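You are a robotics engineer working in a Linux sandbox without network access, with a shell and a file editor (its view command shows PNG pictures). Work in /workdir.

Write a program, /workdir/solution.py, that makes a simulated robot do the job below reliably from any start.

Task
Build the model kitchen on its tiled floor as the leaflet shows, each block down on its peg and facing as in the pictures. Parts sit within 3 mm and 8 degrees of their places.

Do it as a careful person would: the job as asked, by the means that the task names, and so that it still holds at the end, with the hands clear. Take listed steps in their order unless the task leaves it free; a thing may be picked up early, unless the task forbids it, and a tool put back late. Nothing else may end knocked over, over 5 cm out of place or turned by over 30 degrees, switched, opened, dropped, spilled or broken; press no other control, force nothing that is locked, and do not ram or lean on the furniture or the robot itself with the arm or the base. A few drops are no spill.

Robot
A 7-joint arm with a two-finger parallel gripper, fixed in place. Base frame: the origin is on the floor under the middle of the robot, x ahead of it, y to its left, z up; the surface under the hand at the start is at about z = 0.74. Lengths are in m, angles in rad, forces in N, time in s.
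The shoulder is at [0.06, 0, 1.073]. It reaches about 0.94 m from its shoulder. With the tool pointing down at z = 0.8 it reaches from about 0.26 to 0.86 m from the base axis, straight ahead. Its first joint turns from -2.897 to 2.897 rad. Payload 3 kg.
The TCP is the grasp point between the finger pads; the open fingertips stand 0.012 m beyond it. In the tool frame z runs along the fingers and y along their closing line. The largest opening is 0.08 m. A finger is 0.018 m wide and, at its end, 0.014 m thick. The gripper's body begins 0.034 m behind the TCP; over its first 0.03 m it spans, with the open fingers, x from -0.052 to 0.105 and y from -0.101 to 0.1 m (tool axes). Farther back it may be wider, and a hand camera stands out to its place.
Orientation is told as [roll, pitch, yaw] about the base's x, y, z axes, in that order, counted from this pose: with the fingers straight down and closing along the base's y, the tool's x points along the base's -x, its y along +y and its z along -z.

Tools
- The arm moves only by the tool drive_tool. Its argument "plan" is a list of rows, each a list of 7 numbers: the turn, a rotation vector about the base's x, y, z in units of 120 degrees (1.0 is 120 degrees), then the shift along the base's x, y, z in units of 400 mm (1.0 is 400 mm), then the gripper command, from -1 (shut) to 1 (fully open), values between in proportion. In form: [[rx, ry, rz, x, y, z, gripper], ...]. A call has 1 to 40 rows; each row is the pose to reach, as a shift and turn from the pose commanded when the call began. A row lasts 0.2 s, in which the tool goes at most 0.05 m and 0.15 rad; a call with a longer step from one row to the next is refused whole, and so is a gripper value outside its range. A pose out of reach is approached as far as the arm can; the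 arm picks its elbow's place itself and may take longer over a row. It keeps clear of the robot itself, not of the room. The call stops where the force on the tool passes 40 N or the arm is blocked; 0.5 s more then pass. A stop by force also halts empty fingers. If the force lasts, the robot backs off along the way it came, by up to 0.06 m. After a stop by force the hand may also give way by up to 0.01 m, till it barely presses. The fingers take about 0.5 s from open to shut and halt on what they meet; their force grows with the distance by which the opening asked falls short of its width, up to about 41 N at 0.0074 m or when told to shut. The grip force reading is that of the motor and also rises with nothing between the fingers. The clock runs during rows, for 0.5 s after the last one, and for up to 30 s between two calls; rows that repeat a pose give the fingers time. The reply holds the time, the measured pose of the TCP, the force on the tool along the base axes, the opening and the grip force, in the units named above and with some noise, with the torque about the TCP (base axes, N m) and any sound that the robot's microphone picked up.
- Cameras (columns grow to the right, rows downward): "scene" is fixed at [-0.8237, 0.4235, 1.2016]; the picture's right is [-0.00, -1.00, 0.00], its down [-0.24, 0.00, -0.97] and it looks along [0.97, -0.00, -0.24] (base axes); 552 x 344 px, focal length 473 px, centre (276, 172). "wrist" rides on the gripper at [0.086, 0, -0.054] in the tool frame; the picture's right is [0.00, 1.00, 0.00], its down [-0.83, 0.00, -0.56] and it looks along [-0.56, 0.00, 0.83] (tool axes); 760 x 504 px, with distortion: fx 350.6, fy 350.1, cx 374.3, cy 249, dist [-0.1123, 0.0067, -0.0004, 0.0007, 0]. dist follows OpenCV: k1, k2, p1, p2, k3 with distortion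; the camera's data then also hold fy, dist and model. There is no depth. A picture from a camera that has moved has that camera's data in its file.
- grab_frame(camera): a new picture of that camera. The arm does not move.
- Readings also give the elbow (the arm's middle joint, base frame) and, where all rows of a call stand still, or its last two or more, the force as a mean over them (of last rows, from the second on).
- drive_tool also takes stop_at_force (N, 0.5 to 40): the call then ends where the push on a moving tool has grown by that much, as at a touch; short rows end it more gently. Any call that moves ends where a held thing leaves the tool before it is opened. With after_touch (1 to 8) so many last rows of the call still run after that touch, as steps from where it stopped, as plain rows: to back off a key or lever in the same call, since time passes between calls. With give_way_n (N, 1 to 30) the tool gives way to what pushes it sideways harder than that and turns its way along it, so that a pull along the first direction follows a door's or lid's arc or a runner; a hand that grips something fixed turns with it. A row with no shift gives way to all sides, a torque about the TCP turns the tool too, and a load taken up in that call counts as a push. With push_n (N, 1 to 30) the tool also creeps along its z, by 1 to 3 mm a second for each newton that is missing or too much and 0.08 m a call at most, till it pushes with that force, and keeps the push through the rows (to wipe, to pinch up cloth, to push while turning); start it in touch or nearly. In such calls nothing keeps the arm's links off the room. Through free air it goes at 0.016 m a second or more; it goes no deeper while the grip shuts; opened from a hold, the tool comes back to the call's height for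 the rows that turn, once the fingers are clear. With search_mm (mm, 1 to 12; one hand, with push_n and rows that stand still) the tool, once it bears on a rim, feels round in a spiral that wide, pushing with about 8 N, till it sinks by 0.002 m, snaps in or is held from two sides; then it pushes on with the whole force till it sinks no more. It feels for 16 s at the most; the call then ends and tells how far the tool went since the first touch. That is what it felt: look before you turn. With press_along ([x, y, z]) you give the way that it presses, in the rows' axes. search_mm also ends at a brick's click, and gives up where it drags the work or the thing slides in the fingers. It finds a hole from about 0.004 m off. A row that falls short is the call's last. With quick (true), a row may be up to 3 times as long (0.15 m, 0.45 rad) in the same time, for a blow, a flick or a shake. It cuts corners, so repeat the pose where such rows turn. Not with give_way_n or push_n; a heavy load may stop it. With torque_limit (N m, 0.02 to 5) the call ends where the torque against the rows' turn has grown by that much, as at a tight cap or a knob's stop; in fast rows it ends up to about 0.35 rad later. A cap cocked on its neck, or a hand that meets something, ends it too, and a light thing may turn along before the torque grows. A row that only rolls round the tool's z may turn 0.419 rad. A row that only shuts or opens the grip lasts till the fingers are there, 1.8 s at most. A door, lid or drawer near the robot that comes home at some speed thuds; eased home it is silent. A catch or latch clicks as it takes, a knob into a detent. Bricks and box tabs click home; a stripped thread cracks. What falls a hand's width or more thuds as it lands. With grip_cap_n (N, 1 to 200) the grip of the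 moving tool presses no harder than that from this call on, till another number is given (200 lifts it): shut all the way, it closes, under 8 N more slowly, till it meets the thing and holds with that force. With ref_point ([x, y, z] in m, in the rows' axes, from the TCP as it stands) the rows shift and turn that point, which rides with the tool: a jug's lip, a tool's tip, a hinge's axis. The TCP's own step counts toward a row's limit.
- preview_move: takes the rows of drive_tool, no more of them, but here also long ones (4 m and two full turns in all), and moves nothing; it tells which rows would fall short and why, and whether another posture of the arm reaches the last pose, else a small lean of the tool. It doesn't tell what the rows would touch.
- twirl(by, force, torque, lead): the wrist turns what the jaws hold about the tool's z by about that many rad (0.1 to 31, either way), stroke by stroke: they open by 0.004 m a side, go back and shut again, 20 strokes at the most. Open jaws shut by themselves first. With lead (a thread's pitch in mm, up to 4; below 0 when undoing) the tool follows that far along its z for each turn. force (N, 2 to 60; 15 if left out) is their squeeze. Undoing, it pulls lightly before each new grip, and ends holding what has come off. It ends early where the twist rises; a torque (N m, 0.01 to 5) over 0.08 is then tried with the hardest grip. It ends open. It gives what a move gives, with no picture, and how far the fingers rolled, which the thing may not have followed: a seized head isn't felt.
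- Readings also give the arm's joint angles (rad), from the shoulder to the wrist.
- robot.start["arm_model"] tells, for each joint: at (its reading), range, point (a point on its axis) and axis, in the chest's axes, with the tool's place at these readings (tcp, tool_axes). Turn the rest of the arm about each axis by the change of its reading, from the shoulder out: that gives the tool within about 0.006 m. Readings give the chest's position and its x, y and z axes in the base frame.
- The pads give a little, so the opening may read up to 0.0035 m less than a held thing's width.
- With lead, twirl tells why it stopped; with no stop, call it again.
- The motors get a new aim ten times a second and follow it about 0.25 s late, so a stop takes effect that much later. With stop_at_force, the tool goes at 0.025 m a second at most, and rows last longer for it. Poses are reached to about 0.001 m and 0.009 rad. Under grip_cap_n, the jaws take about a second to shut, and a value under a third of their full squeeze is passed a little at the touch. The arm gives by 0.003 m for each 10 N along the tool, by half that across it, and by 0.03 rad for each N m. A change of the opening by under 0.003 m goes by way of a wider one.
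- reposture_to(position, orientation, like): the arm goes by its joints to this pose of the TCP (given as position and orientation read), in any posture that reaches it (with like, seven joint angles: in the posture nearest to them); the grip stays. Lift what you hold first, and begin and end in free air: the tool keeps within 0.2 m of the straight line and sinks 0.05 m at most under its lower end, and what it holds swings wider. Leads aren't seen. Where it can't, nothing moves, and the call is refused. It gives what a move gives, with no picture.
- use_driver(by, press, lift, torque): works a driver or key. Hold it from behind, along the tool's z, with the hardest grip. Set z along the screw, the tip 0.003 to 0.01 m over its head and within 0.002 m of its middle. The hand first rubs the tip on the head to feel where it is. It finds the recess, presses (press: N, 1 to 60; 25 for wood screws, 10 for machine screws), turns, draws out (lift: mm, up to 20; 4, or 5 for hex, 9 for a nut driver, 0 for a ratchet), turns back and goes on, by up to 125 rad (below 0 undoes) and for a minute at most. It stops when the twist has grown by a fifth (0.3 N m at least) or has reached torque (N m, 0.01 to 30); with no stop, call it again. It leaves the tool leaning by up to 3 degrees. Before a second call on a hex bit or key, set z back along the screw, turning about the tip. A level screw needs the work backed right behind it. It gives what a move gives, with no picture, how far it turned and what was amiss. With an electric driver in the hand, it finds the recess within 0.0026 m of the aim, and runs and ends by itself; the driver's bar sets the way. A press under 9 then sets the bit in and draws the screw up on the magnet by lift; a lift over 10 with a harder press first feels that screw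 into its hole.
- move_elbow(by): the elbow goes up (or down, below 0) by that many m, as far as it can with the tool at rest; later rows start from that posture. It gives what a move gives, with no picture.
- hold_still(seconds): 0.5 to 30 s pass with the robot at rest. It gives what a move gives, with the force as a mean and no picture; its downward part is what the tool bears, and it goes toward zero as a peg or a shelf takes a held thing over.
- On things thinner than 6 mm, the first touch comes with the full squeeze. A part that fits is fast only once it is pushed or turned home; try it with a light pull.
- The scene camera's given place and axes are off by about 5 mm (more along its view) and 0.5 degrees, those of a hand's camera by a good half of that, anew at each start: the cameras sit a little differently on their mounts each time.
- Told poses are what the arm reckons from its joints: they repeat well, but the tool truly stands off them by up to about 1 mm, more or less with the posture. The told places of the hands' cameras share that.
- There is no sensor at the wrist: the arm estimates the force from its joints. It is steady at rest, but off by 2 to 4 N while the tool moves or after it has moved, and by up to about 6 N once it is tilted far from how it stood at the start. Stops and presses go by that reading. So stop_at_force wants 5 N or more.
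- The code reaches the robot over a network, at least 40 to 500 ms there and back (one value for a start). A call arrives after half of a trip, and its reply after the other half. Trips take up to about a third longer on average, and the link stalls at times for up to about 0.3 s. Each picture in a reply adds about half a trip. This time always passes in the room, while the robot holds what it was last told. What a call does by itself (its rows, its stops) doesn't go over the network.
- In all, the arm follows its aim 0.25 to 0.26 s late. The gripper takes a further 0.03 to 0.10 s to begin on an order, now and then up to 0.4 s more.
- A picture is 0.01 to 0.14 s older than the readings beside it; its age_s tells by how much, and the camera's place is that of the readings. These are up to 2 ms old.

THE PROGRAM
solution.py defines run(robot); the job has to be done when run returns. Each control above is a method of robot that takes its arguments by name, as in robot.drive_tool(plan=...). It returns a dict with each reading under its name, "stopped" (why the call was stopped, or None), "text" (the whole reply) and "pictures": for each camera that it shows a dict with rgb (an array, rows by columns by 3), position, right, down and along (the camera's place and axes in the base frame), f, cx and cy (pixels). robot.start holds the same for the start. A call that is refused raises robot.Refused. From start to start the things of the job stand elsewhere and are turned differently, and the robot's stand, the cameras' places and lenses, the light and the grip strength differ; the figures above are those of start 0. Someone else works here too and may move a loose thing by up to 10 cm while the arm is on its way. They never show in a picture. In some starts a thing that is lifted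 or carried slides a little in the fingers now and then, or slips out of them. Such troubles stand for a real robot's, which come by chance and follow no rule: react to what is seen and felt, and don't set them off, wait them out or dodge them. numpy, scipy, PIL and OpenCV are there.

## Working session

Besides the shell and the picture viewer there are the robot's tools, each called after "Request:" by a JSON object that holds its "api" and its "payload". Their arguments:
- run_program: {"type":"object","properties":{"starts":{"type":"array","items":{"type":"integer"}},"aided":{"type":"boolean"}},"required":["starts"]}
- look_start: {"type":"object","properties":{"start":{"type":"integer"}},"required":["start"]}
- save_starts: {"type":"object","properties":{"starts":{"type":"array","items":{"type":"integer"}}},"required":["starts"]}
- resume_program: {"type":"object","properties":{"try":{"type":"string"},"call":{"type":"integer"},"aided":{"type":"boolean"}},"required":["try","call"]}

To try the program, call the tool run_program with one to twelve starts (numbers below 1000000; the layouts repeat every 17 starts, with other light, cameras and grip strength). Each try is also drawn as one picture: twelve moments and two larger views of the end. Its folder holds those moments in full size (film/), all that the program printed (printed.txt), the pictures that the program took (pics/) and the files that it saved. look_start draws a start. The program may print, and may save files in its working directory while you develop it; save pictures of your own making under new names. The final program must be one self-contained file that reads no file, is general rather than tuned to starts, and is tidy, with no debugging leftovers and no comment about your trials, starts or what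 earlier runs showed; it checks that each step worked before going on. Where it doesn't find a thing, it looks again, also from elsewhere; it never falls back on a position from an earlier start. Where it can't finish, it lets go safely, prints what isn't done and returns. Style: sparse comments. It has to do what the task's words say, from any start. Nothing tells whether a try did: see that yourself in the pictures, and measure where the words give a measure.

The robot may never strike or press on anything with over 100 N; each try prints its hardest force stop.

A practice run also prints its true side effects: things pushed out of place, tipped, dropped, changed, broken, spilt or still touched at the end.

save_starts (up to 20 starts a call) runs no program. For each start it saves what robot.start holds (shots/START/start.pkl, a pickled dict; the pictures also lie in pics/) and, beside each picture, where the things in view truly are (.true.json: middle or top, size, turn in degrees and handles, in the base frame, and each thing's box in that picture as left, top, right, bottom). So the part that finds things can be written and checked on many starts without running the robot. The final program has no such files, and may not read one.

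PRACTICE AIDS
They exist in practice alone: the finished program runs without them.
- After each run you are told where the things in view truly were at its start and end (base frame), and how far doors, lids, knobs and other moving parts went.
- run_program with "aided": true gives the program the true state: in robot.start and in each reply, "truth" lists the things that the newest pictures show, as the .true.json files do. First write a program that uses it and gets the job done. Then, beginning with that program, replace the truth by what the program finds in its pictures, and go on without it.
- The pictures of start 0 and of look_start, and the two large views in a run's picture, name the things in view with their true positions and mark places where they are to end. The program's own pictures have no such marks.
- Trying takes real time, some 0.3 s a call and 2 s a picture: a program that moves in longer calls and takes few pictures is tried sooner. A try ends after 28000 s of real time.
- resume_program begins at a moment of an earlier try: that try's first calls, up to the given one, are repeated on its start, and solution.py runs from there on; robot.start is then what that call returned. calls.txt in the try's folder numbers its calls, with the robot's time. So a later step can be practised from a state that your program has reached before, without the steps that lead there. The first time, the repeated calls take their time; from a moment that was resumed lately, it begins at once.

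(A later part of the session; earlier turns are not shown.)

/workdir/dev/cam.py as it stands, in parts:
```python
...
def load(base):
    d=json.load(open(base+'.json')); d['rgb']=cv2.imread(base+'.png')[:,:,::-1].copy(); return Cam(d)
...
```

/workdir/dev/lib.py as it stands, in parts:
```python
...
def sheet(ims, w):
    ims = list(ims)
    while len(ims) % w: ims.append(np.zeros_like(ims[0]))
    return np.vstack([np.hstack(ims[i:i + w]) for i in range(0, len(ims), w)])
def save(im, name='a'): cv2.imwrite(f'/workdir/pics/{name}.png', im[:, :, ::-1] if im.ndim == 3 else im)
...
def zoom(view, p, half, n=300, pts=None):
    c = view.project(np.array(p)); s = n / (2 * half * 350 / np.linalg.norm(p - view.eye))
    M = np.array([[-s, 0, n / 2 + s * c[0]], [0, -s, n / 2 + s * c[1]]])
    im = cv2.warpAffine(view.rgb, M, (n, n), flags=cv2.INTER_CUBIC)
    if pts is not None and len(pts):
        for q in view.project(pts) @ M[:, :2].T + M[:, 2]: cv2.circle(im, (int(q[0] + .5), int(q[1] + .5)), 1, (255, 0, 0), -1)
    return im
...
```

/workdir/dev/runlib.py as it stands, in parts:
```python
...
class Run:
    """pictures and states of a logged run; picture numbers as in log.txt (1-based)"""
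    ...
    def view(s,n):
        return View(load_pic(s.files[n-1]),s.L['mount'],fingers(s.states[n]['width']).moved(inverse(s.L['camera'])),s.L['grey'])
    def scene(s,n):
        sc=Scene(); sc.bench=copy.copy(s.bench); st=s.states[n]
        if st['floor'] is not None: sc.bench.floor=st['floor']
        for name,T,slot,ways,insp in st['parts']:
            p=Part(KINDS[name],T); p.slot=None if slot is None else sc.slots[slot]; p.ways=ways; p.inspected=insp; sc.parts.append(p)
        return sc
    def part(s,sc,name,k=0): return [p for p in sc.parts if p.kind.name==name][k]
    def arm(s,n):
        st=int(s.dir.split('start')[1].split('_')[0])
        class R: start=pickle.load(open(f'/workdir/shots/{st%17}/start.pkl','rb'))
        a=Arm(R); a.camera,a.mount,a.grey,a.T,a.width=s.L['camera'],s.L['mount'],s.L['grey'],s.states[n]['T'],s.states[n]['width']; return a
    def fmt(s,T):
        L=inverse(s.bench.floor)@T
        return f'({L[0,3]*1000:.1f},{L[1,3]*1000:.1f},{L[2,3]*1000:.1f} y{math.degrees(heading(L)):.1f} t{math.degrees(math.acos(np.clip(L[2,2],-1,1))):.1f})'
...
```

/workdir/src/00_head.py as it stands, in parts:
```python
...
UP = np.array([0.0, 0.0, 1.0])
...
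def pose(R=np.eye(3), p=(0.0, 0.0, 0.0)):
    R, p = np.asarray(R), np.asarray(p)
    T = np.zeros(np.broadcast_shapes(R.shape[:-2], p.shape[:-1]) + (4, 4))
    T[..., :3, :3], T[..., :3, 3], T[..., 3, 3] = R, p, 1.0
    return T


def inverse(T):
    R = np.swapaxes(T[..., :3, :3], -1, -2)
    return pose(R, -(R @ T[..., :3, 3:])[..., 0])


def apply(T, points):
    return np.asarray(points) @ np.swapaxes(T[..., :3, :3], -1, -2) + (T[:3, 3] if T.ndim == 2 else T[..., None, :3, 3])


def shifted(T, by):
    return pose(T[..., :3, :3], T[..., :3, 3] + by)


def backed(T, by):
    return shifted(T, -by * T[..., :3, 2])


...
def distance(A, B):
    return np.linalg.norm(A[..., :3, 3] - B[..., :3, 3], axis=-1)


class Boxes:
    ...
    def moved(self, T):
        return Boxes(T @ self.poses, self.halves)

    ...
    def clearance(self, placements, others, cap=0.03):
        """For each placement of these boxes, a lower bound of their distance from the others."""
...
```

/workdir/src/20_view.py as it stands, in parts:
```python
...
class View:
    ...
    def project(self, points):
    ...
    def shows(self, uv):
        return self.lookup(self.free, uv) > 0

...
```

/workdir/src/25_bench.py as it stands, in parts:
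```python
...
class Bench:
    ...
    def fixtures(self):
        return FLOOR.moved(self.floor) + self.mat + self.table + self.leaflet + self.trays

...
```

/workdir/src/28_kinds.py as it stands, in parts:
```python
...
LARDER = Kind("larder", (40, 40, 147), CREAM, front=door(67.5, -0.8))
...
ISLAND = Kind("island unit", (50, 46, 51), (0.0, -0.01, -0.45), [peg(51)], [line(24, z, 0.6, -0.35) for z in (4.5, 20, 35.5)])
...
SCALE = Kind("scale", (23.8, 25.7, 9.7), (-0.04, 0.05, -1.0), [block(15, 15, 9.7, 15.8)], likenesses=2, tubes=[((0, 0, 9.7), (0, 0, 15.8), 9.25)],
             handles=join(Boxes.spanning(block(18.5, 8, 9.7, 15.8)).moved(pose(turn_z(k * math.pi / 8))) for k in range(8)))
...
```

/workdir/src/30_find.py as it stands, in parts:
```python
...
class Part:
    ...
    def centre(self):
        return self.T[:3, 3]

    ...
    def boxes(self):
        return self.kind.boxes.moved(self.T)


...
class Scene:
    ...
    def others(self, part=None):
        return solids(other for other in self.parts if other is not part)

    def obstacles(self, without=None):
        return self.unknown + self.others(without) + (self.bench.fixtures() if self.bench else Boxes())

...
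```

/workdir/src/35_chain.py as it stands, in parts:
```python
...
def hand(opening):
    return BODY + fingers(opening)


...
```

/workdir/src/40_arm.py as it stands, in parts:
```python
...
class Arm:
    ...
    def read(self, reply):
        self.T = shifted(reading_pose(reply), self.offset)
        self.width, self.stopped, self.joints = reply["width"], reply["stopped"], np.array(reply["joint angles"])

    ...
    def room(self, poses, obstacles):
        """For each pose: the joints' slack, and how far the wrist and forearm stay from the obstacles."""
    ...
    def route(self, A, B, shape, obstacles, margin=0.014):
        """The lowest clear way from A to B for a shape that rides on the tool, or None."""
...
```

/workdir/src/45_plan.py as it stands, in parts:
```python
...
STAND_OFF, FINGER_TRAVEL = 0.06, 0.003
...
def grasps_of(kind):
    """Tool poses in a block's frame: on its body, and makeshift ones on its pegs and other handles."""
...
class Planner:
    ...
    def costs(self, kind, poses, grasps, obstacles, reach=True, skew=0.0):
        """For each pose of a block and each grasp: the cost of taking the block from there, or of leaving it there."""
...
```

```bash
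cd /workdir; grep -n -E 'pic ' runs/024_start55/log.txt | sed -n '1p;$p'; sed -n 985,1001p runs/024_start55/log.txt; head -c 1500 runs/024_start55/printed.txt
```

```text
2:  2 pic 1
1121:  699 pic 193
  614 pic 158
# misfit <tap (16.5,-65.0,67.9 y0.0 t0.0) riv0>  => (16.8,-65.6,67.3 y-0.0 t0.5) 0.6519 0.0010 
# inspect <scale (166.0,241.1,-19.6 y-12.7 t1.2) riv6>
  615 t=1299 cpu=286 n=18  [0.69, 0.3943, 0.8066] w 0.0798 F [0.4, -1.5, 1.3] q 0.3 0.9 0.2 1.5 0.6 0.6 -1.6  
  616 pic 159
# creep [-0.2  0.5 -0.4]
  617 t=1306 cpu=286 n=28  [0.6275, 0.453, 0.8819] w 0.0798 F [0.6, -1.1, 0.5] q 1.1 0.8 -0.5 1.5 0.3 0.9 0.9  
  618 pic 160
  619 t=1308 cpu=286 n=0 {'by': 0.3} [0.6275, 0.4522, 0.8822] w 0.0798 F [-0.3, 0.1, 0.8] q 0.8 0.7 -0.1 1.5 -0.0 0.8 1.1  
  620 t=1311 cpu=286 n=13  [0.6826, 0.4245, 0.8151] w 0.0798 F [0.0, -0.5, 1.6] q 0.6 0.9 0.1 1.4 -0.1 0.7 0.3  
  621 pic 161
#     find_small 1.1649 <scale (166.3,241.0,-18.3 y165.2 t8.1) riv6>
#     refind_small (166.4,241.5,-19.6 y-12.9 t0.9) 0.7890
#     orient scale [-0.   0.  12.6 12.6 22.2]
  622 t=1316 cpu=290 n=7 {'stop_at_force': 8} [0.6827, 0.4247, 0.8443] w 0.0798 F [-0.2, -2.4, 0.1] q 0.6 0.8 0.1 1.4 -0.1 0.7 0.3  
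# recover 
  623 t=1318 cpu=290 n=3  [0.6825, 0.4241, 0.9342] w 0.0798 F [0.4, -0.3, 1.1] q 0.5 0.7 0.1 1.4 -0.1 0.9 0.3  
Trying again: the island unit is not where it was.
Trying again: the scale seems out of reach as it lies.
Trying again: the scale seems out of reach as it lies.
Trying again: the scale seems out of reach as it lies.
Trying again: the scale seems out of reach as it lies.
Stopped: no way was found to bring the scale to its place. Not in place: scale.
t=1512 cpu=331 pics=193 open=1
```

```bash
cd /workdir; cat > /tmp/t.py <<'E'
exec(open('dev/runlib.py').read())
r=Run('024_start55'); sc=r.scene(162); arm=r.arm(162)
sc=r.scene(161); 
p=r.part(sc,'scale'); print(r.fmt(p.T))
b=sc.bench
print('leaflet',r.fmt(b.leaflet.poses[0]),b.leaflet.halves,'mat',r.fmt(b.frame), 'shoulder', apply(inverse(b.floor),arm.chain.shoulder), np.linalg.norm((p.centre-arm.chain.shoulder)[:2]))
P=Planner(arm,sc)
g=grasps_of(SCALE)
obs=sc.obstacles(p)
print(len(g))
for name,o in (('all',obs),('fix',b.fixtures()),('noleaf',b.mat+b.table+sc.others(p))):
    c=P.costs(SCALE,p.T[None],g,o,False)[0]; c2=P.costs(SCALE,p.T[None],g,o)[0]
    print(name,np.isfinite(c).sum(),np.isfinite(c2).sum(),c.min(),c2.min())
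c=P.costs(SCALE,p.T[None],g,obs,False)[0]
for i in np.argsort(c)[:12]:
    if np.isfinite(c[i]):
        T=p.T@g.pose[i]; tools=np.array([T,backed(T,STAND_OFF),shifted(T,.04*UP)])
        print(c[i].round(2),g.makeshift[i],g.width[i],(inverse(b.floor)@T)[:3,2].round(2),(inverse(b.floor)@T)[:3,0].round(2),arm.room(tools,obs))
save(np.hstack([r.view(n).rgb[::-1,::-1] for n in (159,161)]))
E
python3 /tmp/t.py
```

```text
(166.0,241.1,-19.6 y-12.7 t1.2)
leaflet (0.4,385.7,82.8 y0.7 t31.1) [[0.21   0.0615 0.15  ]] mat (0.8,40.4,-15.0 y-0.0 t0.0) shoulder [ 0.0202 -0.5054  0.3076] 0.7605836962332049
2320
all 11 0 1.255642605272711 inf
fix 11 10 1.153194995920383 1.153194995920383
noleaf 321 194 0.6369110115371537 0.6369110115371537
1.26 False 0.0238 [ 0.04  0.26 -0.96] [-0.22 -0.94 -0.26] (array([0.4141, 0.4401, 0.4578]), array([-0.0538, -0.001 , -0.017 ]))
1.31 False 0.0238 [ 0.04  0.26 -0.96] [-0.22 -0.94 -0.26] (array([0.4243, 0.4488, 0.4673]), array([-0.0516, -0.001 , -0.0161]))
1.4 False 0.0238 [ 0.04  0.26 -0.96] [-0.22 -0.94 -0.26] (array([0.4144, 0.4411, 0.4585]), array([-0.0528,  0.0004, -0.0157]))
1.46 False 0.0238 [ 0.04  0.26 -0.96] [-0.22 -0.94 -0.26] (array([0.4245, 0.4497, 0.4679]), array([-0.0508,  0.0004, -0.0148]))
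1.8 False 0.0238 [ 0.04  0.26 -0.96] [-0.22 -0.94 -0.26] (array([0.4042, 0.4315, 0.4484]), array([-0.0556, -0.001 , -0.0177]))
2.19 False 0.0238 [ 0.09  0.5  -0.86] [0.2  0.84 0.5 ] (array([0.045, 0.045, 0.045]), array([-0.08  , -0.0449, -0.0599]))
2.9 False 0.0238 [ 0.09  0.5  -0.86] [0.2  0.84 0.5 ] (array([0.045, 0.045, 0.045]), array([-0.08  , -0.0431, -0.0599]))
3.04 True 0.0185 [-0.06  0.26 -0.96] [ 0.16 -0.95 -0.27] (array([0.4786, 0.5075, 0.522 ]), array([-0.0366,  0.0128, -0.0016]))
3.31 True 0.0185 [ 0.04  0.26 -0.96] [-0.22 -0.94 -0.26] (array([0.4462, 0.4723, 0.4905]), array([-0.0415,  0.0088, -0.0057]))
3.94 True 0.0185 [ 0.09  0.5  -0.86] [0.2  0.84 0.5 ] (array([0.045 , 0.045 , 0.0655]), array([-0.08  , -0.0374, -0.0504]))
4.55 True 0.0185 [-0.1   0.5  -0.86] [-0.14  0.85  0.51] (array([-0.347 , -0.4337, -0.3503]), array([-0.0752, -0.0205, -0.0351]))
```

View /workdir/pics/a.png

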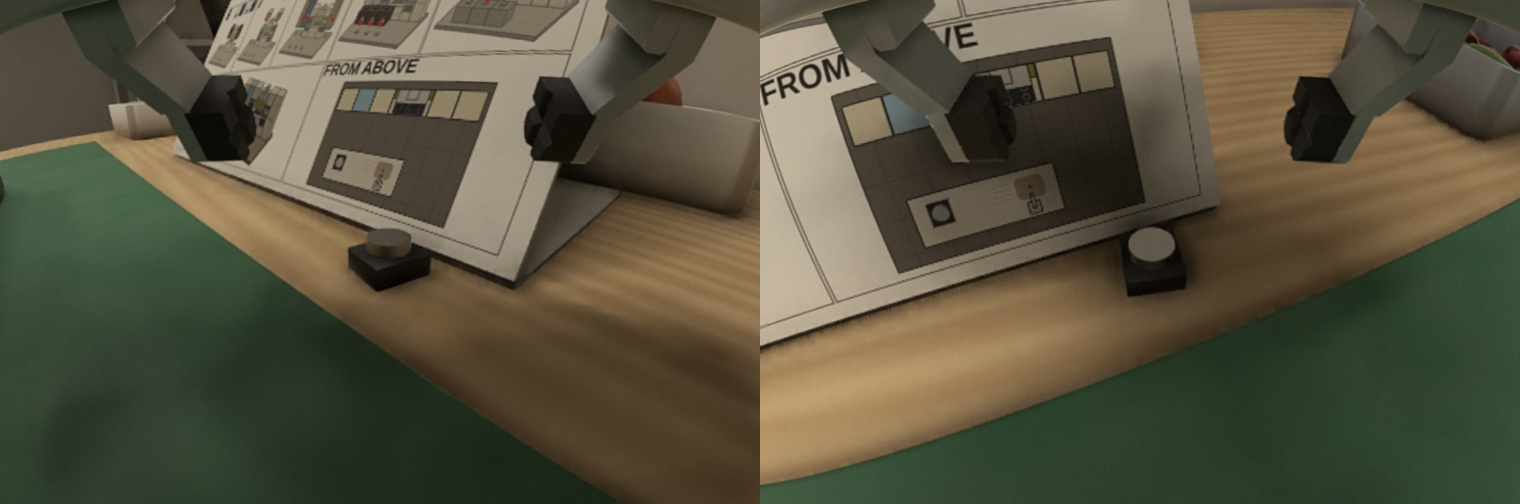

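```bash
cd /workdir; grep -n -E 'scale' runs/024_start55/log.txt | head -20; grep -n -E '^# (take|put|!!)' runs/024_start55/log.txt | cut -c1-170 | head -70
```

```text
40:#     find_small 0.7107 <scale (222.9,103.2,-10.2 y-85.8 t3.2) riv6>
41:#     find_small 1.4517 <scale (267.0,213.5,-14.5 y-149.0 t18.0) riv6>
42:#     find_small 0.7799 <scale (-395.5,-102.7,-4.2 y18.0 t92.8) riv6>
43:#     find_small 0.8777 <scale (-201.7,421.9,-14.9 y-175.1 t91.8) riv6>
66:# <scale (267.0,213.5,-14.5 y-149.0 t18.0) riv6>
826:# absent <scale (267.0,213.5,-14.5 y-149.0 t18.0) riv6>  => True 0.18 1.26
827:#     find_small 1.6114 <scale (166.0,241.1,-19.6 y-12.7 t1.2) riv6>
828:#     find_small 1.6058 <scale (166.0,241.1,-19.6 y-12.8 t1.2) riv6>
829:#     find_small 1.5998 <scale (166.0,241.1,-19.6 y-12.7 t1.2) riv6>
830:#     find_small 0.8091 <scale (204.2,429.7,-12.3 y101.2 t101.2) riv6>
835:# <scale (166.0,241.1,-19.6 y-12.7 t1.2) riv6>
987:# inspect <scale (166.0,241.1,-19.6 y-12.7 t1.2) riv6>
996:#     find_small 1.1649 <scale (166.3,241.0,-18.3 y165.2 t8.1) riv6>
998:#     orient scale [-0.   0.  12.6 12.6 22.2]
1012:#     find_small 1.5708 <scale (166.4,241.2,-19.1 y-12.2 t0.1) riv6>
1013:#     find_small 1.5728 <scale (166.4,241.2,-19.1 y168.0 t0.3) riv6>
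1014:#     find_small 1.5666 <scale (166.4,241.2,-19.1 y167.9 t0.2) riv6>
1015:#     find_small 1.5641 <scale (166.4,241.2,-19.1 y167.9 t0.3) riv6>
1017:# <scale (166.4,241.2,-19.1 y168.0 t0.3) riv6>
1018:# inspect <scale (166.4,241.2,-19.1 y168.0 t0.3) riv6>
74:# take <island top (0.5,157.7,-9.2 y0.2 t0.3) riv0> grasp(w54 c0.42 at[ 0.  0. 10.] z[ 0.  0. -1.] x[1. 0. 0.])
86:# put (240.8,-39.7,-9.5 y-150.0 t0.0) None
109:# take <wide drawer (-330.6,78.9,11.2 y-21.9 t0.5) riv0> grasp(w40 c1.00 at[0. 0. 3.] z[ 0.  0. -1.] x[1. 0. 0.])
121:# put (20.5,62.0,26.0 y0.0 t0.0) slot
139:# take <low drawer (-258.1,0.6,1.4 y66.8 t0.7) riv0> grasp(w40 c1.00 at[-0.  0.  9.] z[ 0.  0. -1.] x[-1.  0. -0.])
152:# put (-36.5,62.0,16.5 y0.0 t0.0) slot
171:# take <low drawer (-439.9,28.5,1.8 y160.6 t0.3) riv0> grasp(w40 c1.00 at[6. 0. 5.] z[-0.26  0.   -0.97] x[ 1.   0.  -0.3])
184:# put (77.5,62.0,16.5 y0.0 t0.0) slot
204:# take <hob (-144.0,193.2,-9.5 y18.2 t0.4) riv0> grasp(w72 c0.33 at[ 0. -0. 10.] z[ 0.  0. -1.] x[ 0. -1. -0.])
216:# put (20.5,62.0,57.0 y0.0 t0.0) slot
244:# take <oven (-444.0,222.1,14.8 y0.5 t18.1) riv0> grasp(w40 c0.98 at[  0. -12.   6.] z[ 0.    0.71 -0.71] x[0.  0.7 0.7])
257:# put (-259.2,50.5,20.0 y-60.0 t0.0) None
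270:# take <splashback (-473.2,116.5,-17.8 y96.7 t90.1) riv0> grasp(w72 c0.47 at[  0. -11.   2.] z[0.   0.97 0.26] x[ 0.   0.3 -1. ])
282:# put (-539.2,-79.4,-18.0 y150.0 t90.0) None
298:# take <splashback (-538.7,-78.4,-18.2 y150.2 t90.0) riv0> grasp(w72 c0.47 at[  0. -10.  11.] z[ 0.    0.87 -0.5 ] x[0.  0.5 0.9])
313:# put (90.8,-49.6,17.0 y90.0 t0.0) None
329:# take <splashback (89.3,-49.3,16.4 y90.1 t0.0) riv0> grasp(w14 c1.00 at[-0.  0.  3.] z[ 0.  0. -1.] x[-1.  0. -0.])
341:# put (20.5,75.0,79.0 y-180.0 t0.0) slot
361:# take <hood (-217.2,-54.5,3.2 y9.9 t0.3) riv0> grasp(w58 c1.00 at[ 0. -0.  4.] z[ 0.  0. -1.] x[ 0. -1. -0.])
373:# put (20.5,71.0,114.0 y0.0 t0.0) slot
386:# take <oven (-259.4,51.1,19.7 y-60.5 t0.0) riv0> grasp(w40 c1.00 at[-3.  0. 13.] z[ 0.5   0.   -0.87] x[0.9 0.  0.5])
398:# put (-36.5,62.0,68.0 y0.0 t0.0) slot
417:# take <coffee machine (-389.6,-45.5,19.9 y161.0 t0.7) riv0> grasp(w40 c1.00 at[ 3.  0. 13.] z[-0.5   0.   -0.87] x[ 0.9  0.  -0.5])
430:# put (77.5,62.0,68.0 y0.0 t0.0) slot
454:# take <cupboard (-256.6,173.9,7.1 y-61.3 t0.6) riv0> grasp(w40 c1.00 at[ 0.  0. -4.] z[ 0.  0. -1.] x[-1.  0. -0.])
468:# put (-36.5,62.0,125.0 y0.0 t0.0) slot
496:# take <cupboard (-352.7,236.7,-2.4 y-95.8 t0.4) riv0> grasp(w40 c1.00 at[ 9.  0. -1.] z[-0.5   0.   -0.87] x[-0.9  0.   0.5])
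510:# put (77.5,62.0,125.0 y0.0 t0.0) slot
532:# take <fridge (552.1,19.3,-5.2 y93.1 t90.0) riv0> grasp(w40 c1.00 at[ -2.   0. -13.] z[ 0.97  0.   -0.26] x[0.3 0.  1. ])
544:# put (510.8,60.2,50.6 y120.0 t8.4) None
558:# take <fridge (515.6,51.5,48.4 y119.4 t0.1) riv0> grasp(w40 c1.00 at[-0.  0. 52.] z[ 0.  0. -1.] x[-1.  0. -0.])
571:# put (-77.5,62.0,73.5 y0.0 t0.0) slot
592:# take <larder (208.4,261.6,45.7 y-100.3 t38.3) riv0> grasp(w40 c0.99 at[12.  0. 43.] z[-0.71  0.   -0.71] x[ 0.7  0.  -0.7])
604:# put (-219.2,0.5,58.5 y120.0 t0.0) None
620:# take <larder (-218.9,0.2,58.3 y119.4 t0.0) riv0> grasp(w40 c1.00 at[-0.  0. 52.] z[ 0.  0. -1.] x[-1.  0. -0.])
634:# put (-118.5,62.0,73.5 y0.0 t0.0) slot
654:# take <larder (351.0,286.5,-4.7 y-148.1 t89.8) riv0> grasp(w40 c0.76 at[ 19.   0. -11.] z[-0.87  0.    0.5 ] x[-0.5  0.  -0.9])
667:# put (540.8,-39.8,-5.0 y42.6 t90.0) None
684:# take <larder (540.9,-40.6,-4.8 y144.9 t89.9) riv0> grasp(w40 c1.00 at[ 8.  0. 26.] z[-0.87  0.   -0.5 ] x[ 0.5  0.  -0.9])
697:# put (118.5,62.0,73.5 y0.0 t0.0) slot
722:# take <island unit (387.1,-73.2,10.4 y-143.4 t0.2) riv0> grasp(w50 c1.00 at[ 0. -0.  3.] z[ 0.  0. -1.] x[ 0. -1. -0.])
735:# put (-81.5,-50.0,25.5 y0.0 t0.0) slot
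755:# take <island unit (375.7,90.1,11.1 y152.3 t0.8) riv0> grasp(w50 c1.00 at[ 0. -0.  3.] z[ 0.  0. -1.] x[ 0. -1. -0.])
767:# put (60.8,-49.6,25.5 y-0.0 t0.0) None
782:# take <island unit (61.2,-49.5,25.4 y-0.1 t0.0) riv0> grasp(w14 c0.19 P at[ 0. -0. 38.] z[ 0.  0. -1.] x[ 0. -1. -0.])
795:# put (-30.5,-50.0,25.5 y0.0 t0.0) slot
811:# !! track the island unit is not where it was
842:# take <island unit (272.8,234.3,0.8 y-101.6 t0.2) riv0> grasp(w46 c1.00 at[0. 0. 9.] z[ 0.  0. -1.] x[1. 0. 0.])
854:# put (20.5,-50.0,25.5 y0.0 t0.0) slot
866:# take <island top (241.0,-39.4,-9.3 y-150.1 t0.0) riv0> grasp(w54 c0.50 at[53.  0.  8.] z[ 0.  0. -1.] x[1. 0. 0.])
878:# put (-30.5,-50.0,56.5 y0.0 t0.0) slot
917:# take <tap (223.3,106.4,-8.7 y-177.1 t0.5) riv0> grasp(w14 c0.30 at[ 0. -5. 10.] z[ 0.    0.26 -0.97] x[ 0.  -1.  -0.3])
930:# put (220.8,100.3,-9.1 y120.0 t0.0) None
945:# take <tap (220.4,100.2,-9.2 y119.4 t0.0) riv0> grasp(w14 c0.32 at[ 0. -0. 10.] z[ 0.  0. -1.] x[ 0. -1. -0.])
957:# put (16.5,-65.0,67.9 y0.0 t0.0) slot
```

```bash
cd /workdir; sed -n 44,68p runs/024_start55/log.txt | cut -c1-150; sed -n 585,682p runs/024_start55/log.txt | cut -c1-200; ls runs/024_start55
```

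```text
#     find_small 1.2223 <tap (223.3,106.3,-8.2 y-176.0 t1.9) riv23>
#     find_small 0.8836 <tap (-396.9,-106.2,-11.9 y-91.6 t12.3) riv23>
#     find_small 0.8197 <tap (-202.6,441.5,-17.3 y-15.6 t97.6) riv23>
#     find_small 0.9167 <tap (-369.7,-106.0,-10.0 y79.9 t3.3) riv23>
# update  -0.7200 -0.2400 0.7800 0.4200 => None missing []
# <island top (0.2,157.9,-9.2 y-0.0 t0.4) riv0>
# <fridge (552.1,18.9,-4.5 y-81.4 t90.0) riv0>
# <coffee machine (-389.0,-45.6,20.2 y161.0 t0.5) riv0>
# <larder (351.0,286.7,-4.6 y-153.1 t89.9) riv0>
# <splashback (-473.1,116.1,-18.4 y-83.2 t89.8) riv2>
# <wide drawer (-330.8,78.7,11.1 y-22.0 t0.3) riv0>
# <island unit (387.4,-73.0,11.1 y-143.5 t0.3) riv0>
# <cupboard (-256.7,173.2,7.2 y-61.9 t0.3) riv2>
# <island unit (375.5,90.3,10.8 y152.2 t0.5) riv0>
# <cupboard (-352.6,236.5,-2.4 y-96.1 t0.7) riv4>
# <island unit (316.8,230.1,0.8 y-76.3 t0.5) riv0>
# <low drawer (-439.9,28.5,1.4 y160.6 t0.4) riv3>
# <hob (-143.2,192.9,-9.2 y18.2 t0.9) riv0>
# <low drawer (-258.0,0.6,1.7 y66.3 t0.7) riv0>
# <oven (-443.7,222.2,14.5 y-0.4 t18.0) riv0>
# <hood (-217.1,-54.9,3.1 y9.8 t0.1) riv0>
# <larder (208.4,261.8,45.6 y-99.9 t38.3) riv0>
# <scale (267.0,213.5,-14.5 y-149.0 t18.0) riv6>
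# <tap (223.3,106.3,-8.2 y-176.0 t1.9) riv23>
# inspect <island top (0.2,157.9,-9.2 y-0.0 t0.4) riv0>
# inspect <larder (208.4,261.8,45.6 y-99.9 t38.3) riv0>
  363 t=807 cpu=229 n=15  [0.671, 0.4386, 0.8901] w 0.08 F [0.6, -2.0, 1.2] q 0.7 0.7 0.0 1.5 -0.7 0.7 1.6  
  364 pic 97
# creep [ 0.8 -0.2  0.2]
#     refit (208.7,261.7,45.7 y-100.4 t38.4) 0.9232
#     refit (208.4,261.6,45.7 y-100.3 t38.3) 0.8674
#     orient larder [-0.  47.6 50.7 54.2 57.7]
# take <larder (208.4,261.6,45.7 y-100.3 t38.3) riv0> grasp(w40 c0.99 at[12.  0. 43.] z[-0.71  0.   -0.71] x[ 0.7  0.  -0.7])
  365 t=814 cpu=231 n=18  [0.7433, 0.4172, 0.9116] w 0.0619 F [0.2, -0.4, 1.7] q 0.3 1.0 0.4 1.0 -0.4 1.1 0.1  
  366 pic 98
#     refit (208.8,261.6,45.1 y-100.1 t38.4) 0.8625
#     refit (208.8,261.6,45.4 y-100.4 t38.3) 0.8763
  367 t=816 cpu=232 n=1  [0.7436, 0.4175, 0.9063] w 0.0619 F [1.1, -0.4, 1.5] q 0.3 1.0 0.4 1.0 -0.4 1.1 0.1  
  368 t=819 cpu=232 n=13 {'stop_at_force': 8} [0.7479, 0.4212, 0.8555] w 0.0619 F [1.1, -0.8, 2.3] q 0.3 1.1 0.4 1.0 -0.4 1.0 0.1  
  369 t=820 cpu=232 n=2 {'stop_at_force': 8} [0.7487, 0.4216, 0.8522] w 0.0619 F [0.2, -0.1, 1.9] q 0.3 1.1 0.4 1.0 -0.4 1.0 0.1  
  370 t=821 cpu=232 n=1  [0.7487, 0.4216, 0.8519] w 0.0399 F [0.4, -0.6, 1.5] q 0.3 1.1 0.4 1.0 -0.4 1.0 0.1  
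  371 t=823 cpu=232 n=4  [0.7487, 0.4216, 0.8772] w 0.0399 F [0.3, -0.7, -0.9] q 0.3 1.1 0.4 1.0 -0.4 1.1 0.1  
  372 pic 99
# check_hold  =>  share 0.81 d [-0.  -0.   0.2] rot [-0. -0.  0.]
# put (-219.2,0.5,58.5 y120.0 t0.0) None
  373 t=830 cpu=232 n=32  [0.393, 0.5056, 1.0428] w 0.0399 F [1.0, -1.1, -0.1] q 0.5 0.7 0.9 1.3 -0.6 1.9 -2.0  
  374 t=834 cpu=232 n=15  [0.2505, 0.54, 0.8847] w 0.0399 F [-0.4, -1.8, -1.0] q 0.6 1.1 1.0 1.3 -0.7 2.0 -2.8  
  375 pic 100
# creep [-0.1 -0.7  0.2]
# check_hold  =>  share 0.77 d [-0.  -0.   0.1] rot [-0.1 -0.2  0.1]
  376 t=836 cpu=232 n=3 {'stop_at_force': 8} [0.25, 0.5397, 0.8756] w 0.0399 F [-1.0, -0.3, 0.1] q 0.6 1.1 1.0 1.3 -0.7 2.0 -2.8  
  377 t=837 cpu=232 n=1 {'stop_at_force': 8} [0.2501, 0.5399, 0.8767] w 0.0399 F [-1.1, 0.3, -0.9] q 0.6 1.1 1.0 1.3 -0.7 2.0 -2.8  
  378 t=838 cpu=232 n=2  [0.2514, 0.5402, 0.8753] w 0.0399 F [-1.8, -1.6, 0.4] q 0.6 1.1 1.0 1.3 -0.7 2.0 -2.8  
  379 t=840 cpu=232 n=16 {'stop_at_force': 7} [0.2512, 0.54, 0.8676] w 0.0399 F [-0.7, -2.5, 1.6] q 0.6 1.1 1.0 1.3 -0.7 2.0 -2.8 stopped in row 8: the force on the tool changed by as much as was aske
# lower (-219.2,0.5,58.5 y120.0 t0.0) => 0.0007 (-218.8,1.2,59.2 y120.2 t0.4)
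  380 t=841 cpu=232 n=1  [0.2512, 0.5401, 0.8676] w 0.0519 F [-0.5, -2.2, 1.6] q 0.6 1.1 1.0 1.3 -0.7 2.0 -2.8  
  381 t=843 cpu=232 n=6  [0.2625, 0.5806, 0.9104] w 0.0519 F [-0.4, -1.1, -0.2] q 0.8 1.2 0.9 0.9 -0.7 2.1 -2.9  
  382 pic 101
#     refit (-218.9,0.2,58.3 y119.4 t0.0) 0.7527
#     refit (-218.9,0.2,58.3 y119.4 t0.0) 0.7527
# take <larder (-218.9,0.2,58.3 y119.4 t0.0) riv0> grasp(w40 c1.00 at[-0.  0. 52.] z[ 0.  0. -1.] x[-1.  0. -0.])
  383 t=848 cpu=236 n=0 {'by': 0.3} [0.2622, 0.5809, 0.9099] w 0.0519 F [-0.3, -0.3, 0.3] q 1.0 1.1 0.5 0.9 -0.4 2.0 -3.0  
  384 t=855 cpu=236 n=32  [0.2497, 0.5351, 0.932] w 0.0619 F [0.3, -0.5, -0.6] q 1.1 0.3 0.1 2.0 -0.0 0.9 -0.5  
  385 t=857 cpu=236 n=8  [0.2468, 0.5287, 0.9358] w 0.0619 F [0.2, -1.7, -0.2] q 1.2 0.2 0.1 2.2 -0.0 0.8 -0.0  
  386 pic 102
#     refit (-218.8,1.2,58.4 y120.5 t0.0) 0.7864
#     refit (-218.9,1.2,58.2 y121.0 t0.0) 0.7859
  387 t=858 cpu=236 n=1  [0.2482, 0.5282, 0.9305] w 0.0619 F [0.0, -0.1, 2.5] q 1.2 0.2 0.1 2.2 -0.0 0.7 -0.1  
  388 t=862 cpu=236 n=13 {'stop_at_force': 8} [0.2479, 0.5284, 0.8799] w 0.0619 F [-0.2, -1.1, 1.3] q 1.1 0.3 0.1 2.2 -0.0 0.6 -0.1  
  389 t=863 cpu=236 n=3 {'stop_at_force': 8} [0.2477, 0.5287, 0.8756] w 0.0619 F [0.6, -0.4, 1.9] q 1.2 0.3 0.1 2.2 -0.1 0.6 -0.1  
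  390 t=864 cpu=236 n=1  [0.2478, 0.5286, 0.8756] w 0.0399 F [0.9, -1.1, 1.8] q 1.2 0.3 0.1 2.2 -0.1 0.6 -0.1  
  391 t=866 cpu=236 n=4  [0.2479, 0.5291, 0.9004] w 0.0399 F [-0.7, -0.2, -2.2] q 1.1 0.3 0.1 2.2 -0.0 0.7 -0.1  
  392 pic 103
# check_hold  =>  share 0.81 d [ 0.2  0.3 -0.4] rot [-0.3  0.4  0.1]
# put (-118.5,62.0,73.5 y0.0 t0.0) slot
  393 t=872 cpu=237 n=24  [0.3529, 0.5091, 0.9092] w 0.0399 F [-0.1, -0.2, -0.2] q 1.3 0.3 -0.3 2.1 0.1 0.8 1.8  
  394 pic 104
# check_hold  =>  share 0.62 d [ 0.5  0.1 -0.2] rot [0. 1. 0.]
  395 t=874 cpu=237 n=4 {'stop_at_force': 8} [0.3525, 0.5095, 0.8997] w 0.0399 F [0.6, -0.4, -0.2] q 1.3 0.4 -0.3 2.1 0.1 0.7 1.8  
  396 t=876 cpu=237 n=5 {'stop_at_force': 8} [0.3619, 0.5007, 0.8997] w 0.0399 F [0.2, 0.1, -0.2] q 1.3 0.4 -0.3 2.1 0.1 0.7 1.7  
  397 t=878 cpu=237 n=16 {'stop_at_force': 7} [0.3614, 0.5012, 0.8952] w 0.0399 F [-0.4, -0.5, -0.8] q 1.3 0.4 -0.3 2.1 0.1 0.7 1.7 stopped in row 6: the force on the tool changed by as much as was as
  398 t=880 cpu=237 n=13 {'stop_at_force': 7} [0.3623, 0.5011, 0.8909] w 0.0399 F [0.5, -0.1, 1.9] q 1.3 0.4 -0.3 2.1 0.1 0.7 1.7 stopped in row 6: the force on the tool changed by as much as was aske
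# lower (-118.3,62.0,73.8 y-0.0 t0.1) => -0.0002 (-118.1,62.5,73.6 y0.0 t0.2)
  399 t=881 cpu=237 n=1  [0.3622, 0.5011, 0.8909] w 0.0519 F [1.2, 0.3, 1.2] q 1.3 0.4 -0.3 2.1 0.1 0.7 1.7  
  400 t=883 cpu=237 n=6  [0.361, 0.5014, 0.9509] w 0.0519 F [0.4, -1.0, -0.4] q 1.3 0.3 -0.3 2.1 0.1 0.8 1.8  
  401 pic 105
# creep [ 0.6 -0.1  0.5]
# misfit <larder (-118.5,62.0,73.5 y0.0 t0.0) riv0>  => (-117.5,62.5,73.1 y0.3 t0.3) 0.7040 0.0017 
# inspect <larder (351.0,286.7,-4.6 y-153.1 t89.9) riv0>
  402 t=888 cpu=237 n=23  [0.8318, 0.3289, 0.8269] w 0.08 F [-0.7, -2.5, 0.3] q 0.5 1.2 -0.2 1.0 0.0 0.7 0.5  
  403 pic 106
#     refit (350.9,286.6,-4.6 y-106.7 t90.0) 0.6649
#     refit (351.0,286.5,-4.7 y-131.9 t90.0) 0.7561
#     orient larder [-0.  38.5 43.2 46.5 49.7]
# take <larder (351.0,286.5,-4.7 y-148.1 t89.8) riv0> grasp(w40 c0.76 at[ 19.   0. -11.] z[-0.87  0.    0.5 ] x[-0.5  0.  -0.9])
  404 t=897 cpu=243 n=12  [0.8198, 0.3061, 0.8309] w 0.08 F [-0.1, -0.5, 0.3] q 0.3 1.0 0.1 1.4 -0.0 0.3 -0.1  
  405 pic 107
#     refit (350.9,286.8,-4.9 y-94.4 t89.9) 0.6885
#     refit (350.9,286.6,-4.7 y-113.6 t89.9) 0.7387
  406 t=898 cpu=243 n=1  [0.8228, 0.306, 0.827] w 0.08 F [-0.4, -0.9, 1.0] q 0.3 1.0 0.1 1.3 0.0 0.3 -0.2  
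  407 t=902 cpu=243 n=13 {'stop_at_force': 8} [0.8458, 0.3191, 0.7831] w 0.08 F [0.2, -1.1, 1.8] q 0.3 1.2 0.1 1.1 -0.0 0.3 -0.2  
  408 t=903 cpu=243 n=2 {'stop_at_force': 8} [0.8462, 0.3194, 0.7792] w 0.08 F [0.6, 0.1, 1.8] q 0.3 1.2 0.1 1.1 -0.0 0.3 -0.1  
  409 t=904 cpu=243 n=1  [0.8464, 0.3194, 0.7798] w 0.0397 F [0.3, -1.1, 3.2] q 0.3 1.2 0.1 1.1 -0.0 0.3 -0.1  
  410 t=905 cpu=243 n=4  [0.8466, 0.3196, 0.8038] w 0.0397 F [-0.2, -1.8, -1.4] q 0.3 1.2 0.1 1.1 -0.0 0.4 -0.1  
  411 pic 108
# creep [0.6 0.1 0.2]
# check_hold  =>  share 0.53 d [-2.8 -0.1  2. ] rot [0.2 0.4 0.3]
# put (540.8,-39.8,-5.0 y42.6 t90.0) None
  412 t=916 cpu=247 n=28  [0.7535, -0.0229, 0.7974] w 0.0397 F [0.2, -1.5, -1.2] q 0.7 1.0 -0.7 1.7 0.1 0.6 1.4  
  413 pic 109
# creep [ 0.3 -0.5  0.1]
# check_hold  =>  share 0.70 d [-2.9 -0.1  2. ] rot [0.3 0.1 0.2]
  414 t=918 cpu=248 n=4 {'stop_at_force': 8} [0.7537, -0.0232, 0.7885] w 0.0397 F [0.0, -1.6, 1.5] q 0.7 1.0 -0.7 1.7 0.1 0.6 1.4  
  415 t=918 cpu=248 n=1 {'stop_at_force': 8} [0.7529, -0.0226, 0.7881] w 0.0397 F [-1.3, -0.9, 0.0] q 0.7 1.0 -0.7 1.7 0.1 0.6 1.4  
  416 t=920 cpu=248 n=2  [0.7537, -0.0224, 0.788] w 0.0397 F [-0.5, -0.8, -0.4] q 0.7 1.0 -0.7 1.7 0.1 0.6 1.4  
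  417 t=920 cpu=248 n=2  [0.7537, -0.0224, 0.7885] w 0.0397 F [0.3, -1.3, -0.7] q 0.7 1.0 -0.7 1.7 0.1 0.6 1.4  
  418 t=922 cpu=248 n=2  [0.7529, -0.0233, 0.7892] w 0.0397 F [0.5, -1.2, -0.7] q 0.7 1.0 -0.7 1.7 0.1 0.6 1.4  
  419 t=924 cpu=248 n=17 {'stop_at_force': 7} [0.7529, -0.0231, 0.7797] w 0.0397 F [0.5, -2.3, 2.1] q 0.7 1.0 -0.7 1.7 0.1 0.6 1.4 stopped in row 9: the force on the tool changed by as much as was ask
# lower (540.8,-39.8,-5.0 y42.6 t90.0) => 0.0004 (540.8,-40.4,-4.6 y156.3 t89.9)
  420 t=925 cpu=248 n=1  [0.7529, -0.0231, 0.7797] w 0.0519 F [-0.2, -0.9, 1.7] q 0.7 1.0 -0.7 1.7 0.1 0.6 1.4  
  421 t=927 cpu=248 n=6  [0.7446, 0.0058, 0.8316] w 0.0519 F [-0.4, -1.4, -1.0] q 0.8 0.9 -0.8 1.7 0.1 0.6 1.5  
  422 pic 110
#     refit (540.9,-40.6,-4.8 y144.9 t89.9) 0.7312
calls.txt
film
film.png
log.pkl
log.txt
pics
printed.txt
solution.py
```

```bash
cd /workdir; cat > /tmp/t.py <<'E'
exec(open('dev/runlib.py').read())
r=Run('024_start55'); sc=r.scene(97)
p=r.part(sc,'scale'); c=apply(sc.bench.floor,(0.27,0.23,0))
ims=[]
for n in range(20,135):
    v=r.view(n); uv=v.project(c[None])
    if v.shows(uv)[0] and np.linalg.norm(v.eye-c)<0.6:
        im=zoom(v,c,0.13,250); cv2.putText(im,str(n),(5,20),0,.7,(255,255,0),2); ims.append(im)
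print(len(ims))
save(sheet(ims[-24:],6))
E
python3 /tmp/t.py
```

```text
26
```

View /workdir/pics/a.png

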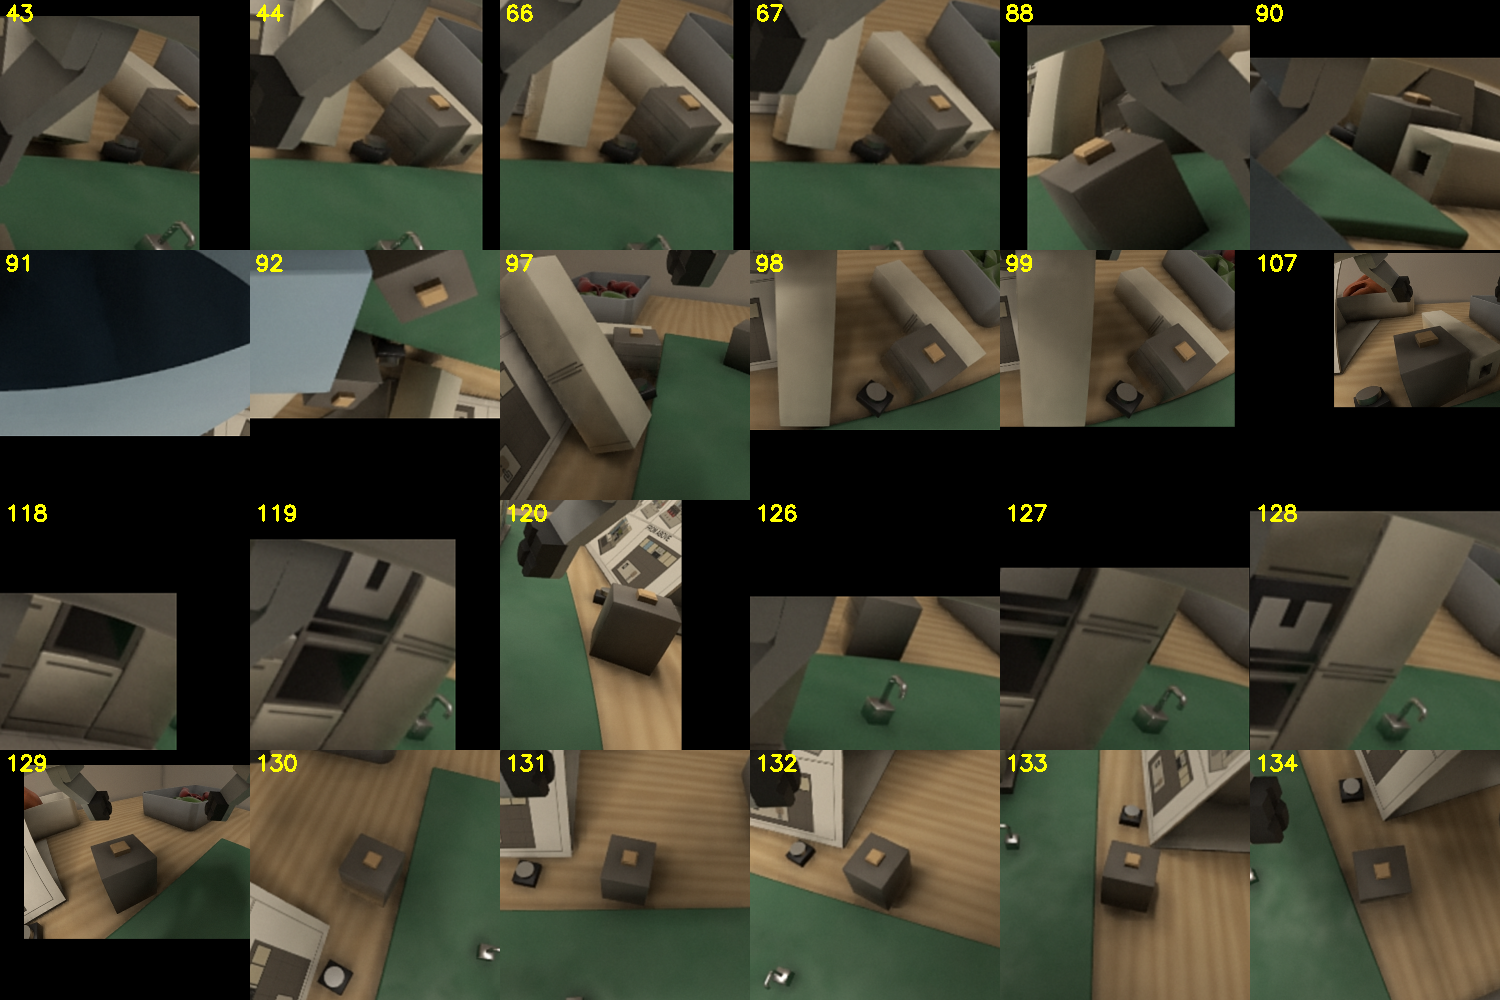

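```bash
cd /workdir; cat > /tmp/t.py <<'E'
exec(open('dev/runlib.py').read())
r=Run('024_start55'); sc=r.scene(108); arm=r.arm(108); st=r.states[108]
hold=r.states[109]['hold']; load=LARDER.boxes.moved(hold)
shape=hand(st['width'])+load
B=r.states[109]['T']
path=arm.route(st['T'],B,shape,sc.obstacles())
isl=[p for p in sc.parts if p.kind is ISLAND and p.centre@[0,0,0]==0 and distance(p.T,r.part(sc,'scale').T)<.08][0]
for T in path[:14]:
    print(r.fmt(T), 'load-isl',(load.clearance(T[None],isl.boxes,.1)*1000).round(1),'hand',(hand(st['width']).clearance(T[None],isl.boxes,.1)*1000).round(1), 'scale',(shape.clearance(T[None],r.part(sc,'scale').boxes,.1)*1000).round(1))
print(r.fmt(st['T']))
save(sheet([r.view(n).rgb[::-1,::-1] for n in (106,107,108,109)],2))
E
python3 /tmp/t.py; sed -n 412p runs/024_start55/calls.txt | cut -c1-300
```

```text
(352.8,275.7,48.4 y-107.4 t150.2) load-isl [-16.9] hand [20.5] scale [34.3]
(360.4,262.3,61.4 y-111.8 t151.7) load-isl [-3.1] hand [20.1] scale [40.4]
(368.1,248.9,74.5 y-116.2 t153.2) load-isl [7.8] hand [33.6] scale [52.3]
(375.7,235.5,87.5 y-120.5 t154.6) load-isl [22.3] hand [42.9] scale [67.1]
(383.4,222.1,99.7 y-124.8 t155.9) load-isl [35.9] hand [55.7] scale [80.5]
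(391.0,208.7,112.0 y-129.1 t157.1) load-isl [49.4] hand [68.4] scale [93.1]
(398.7,195.3,111.7 y-133.4 t158.2) load-isl [52.5] hand [68.4] scale [96.3]
(406.3,181.8,111.4 y-137.6 t159.1) load-isl [53.4] hand [71.9] scale [100.]
(413.9,168.4,111.1 y-141.9 t159.8) load-isl [55.7] hand [71.9] scale [100.]
(421.6,155.0,108.1 y-146.2 t160.4) load-isl [68.9] hand [76.8] scale [100.]
(429.2,141.6,105.0 y-150.5 t160.8) load-isl [81.9] hand [83.2] scale [100.]
(436.9,128.2,102.0 y-154.8 t160.9) load-isl [94.6] hand [94.] scale [100.]
(444.5,114.8,98.9 y-159.2 t160.9) load-isl [100.] hand [89.8] scale [100.]
(452.1,101.4,95.8 y-163.5 t160.6) load-isl [100.] hand [85.6] scale [100.]
(352.8,275.7,38.4 y-107.4 t150.2)
412 915.6 s drive_tool
```

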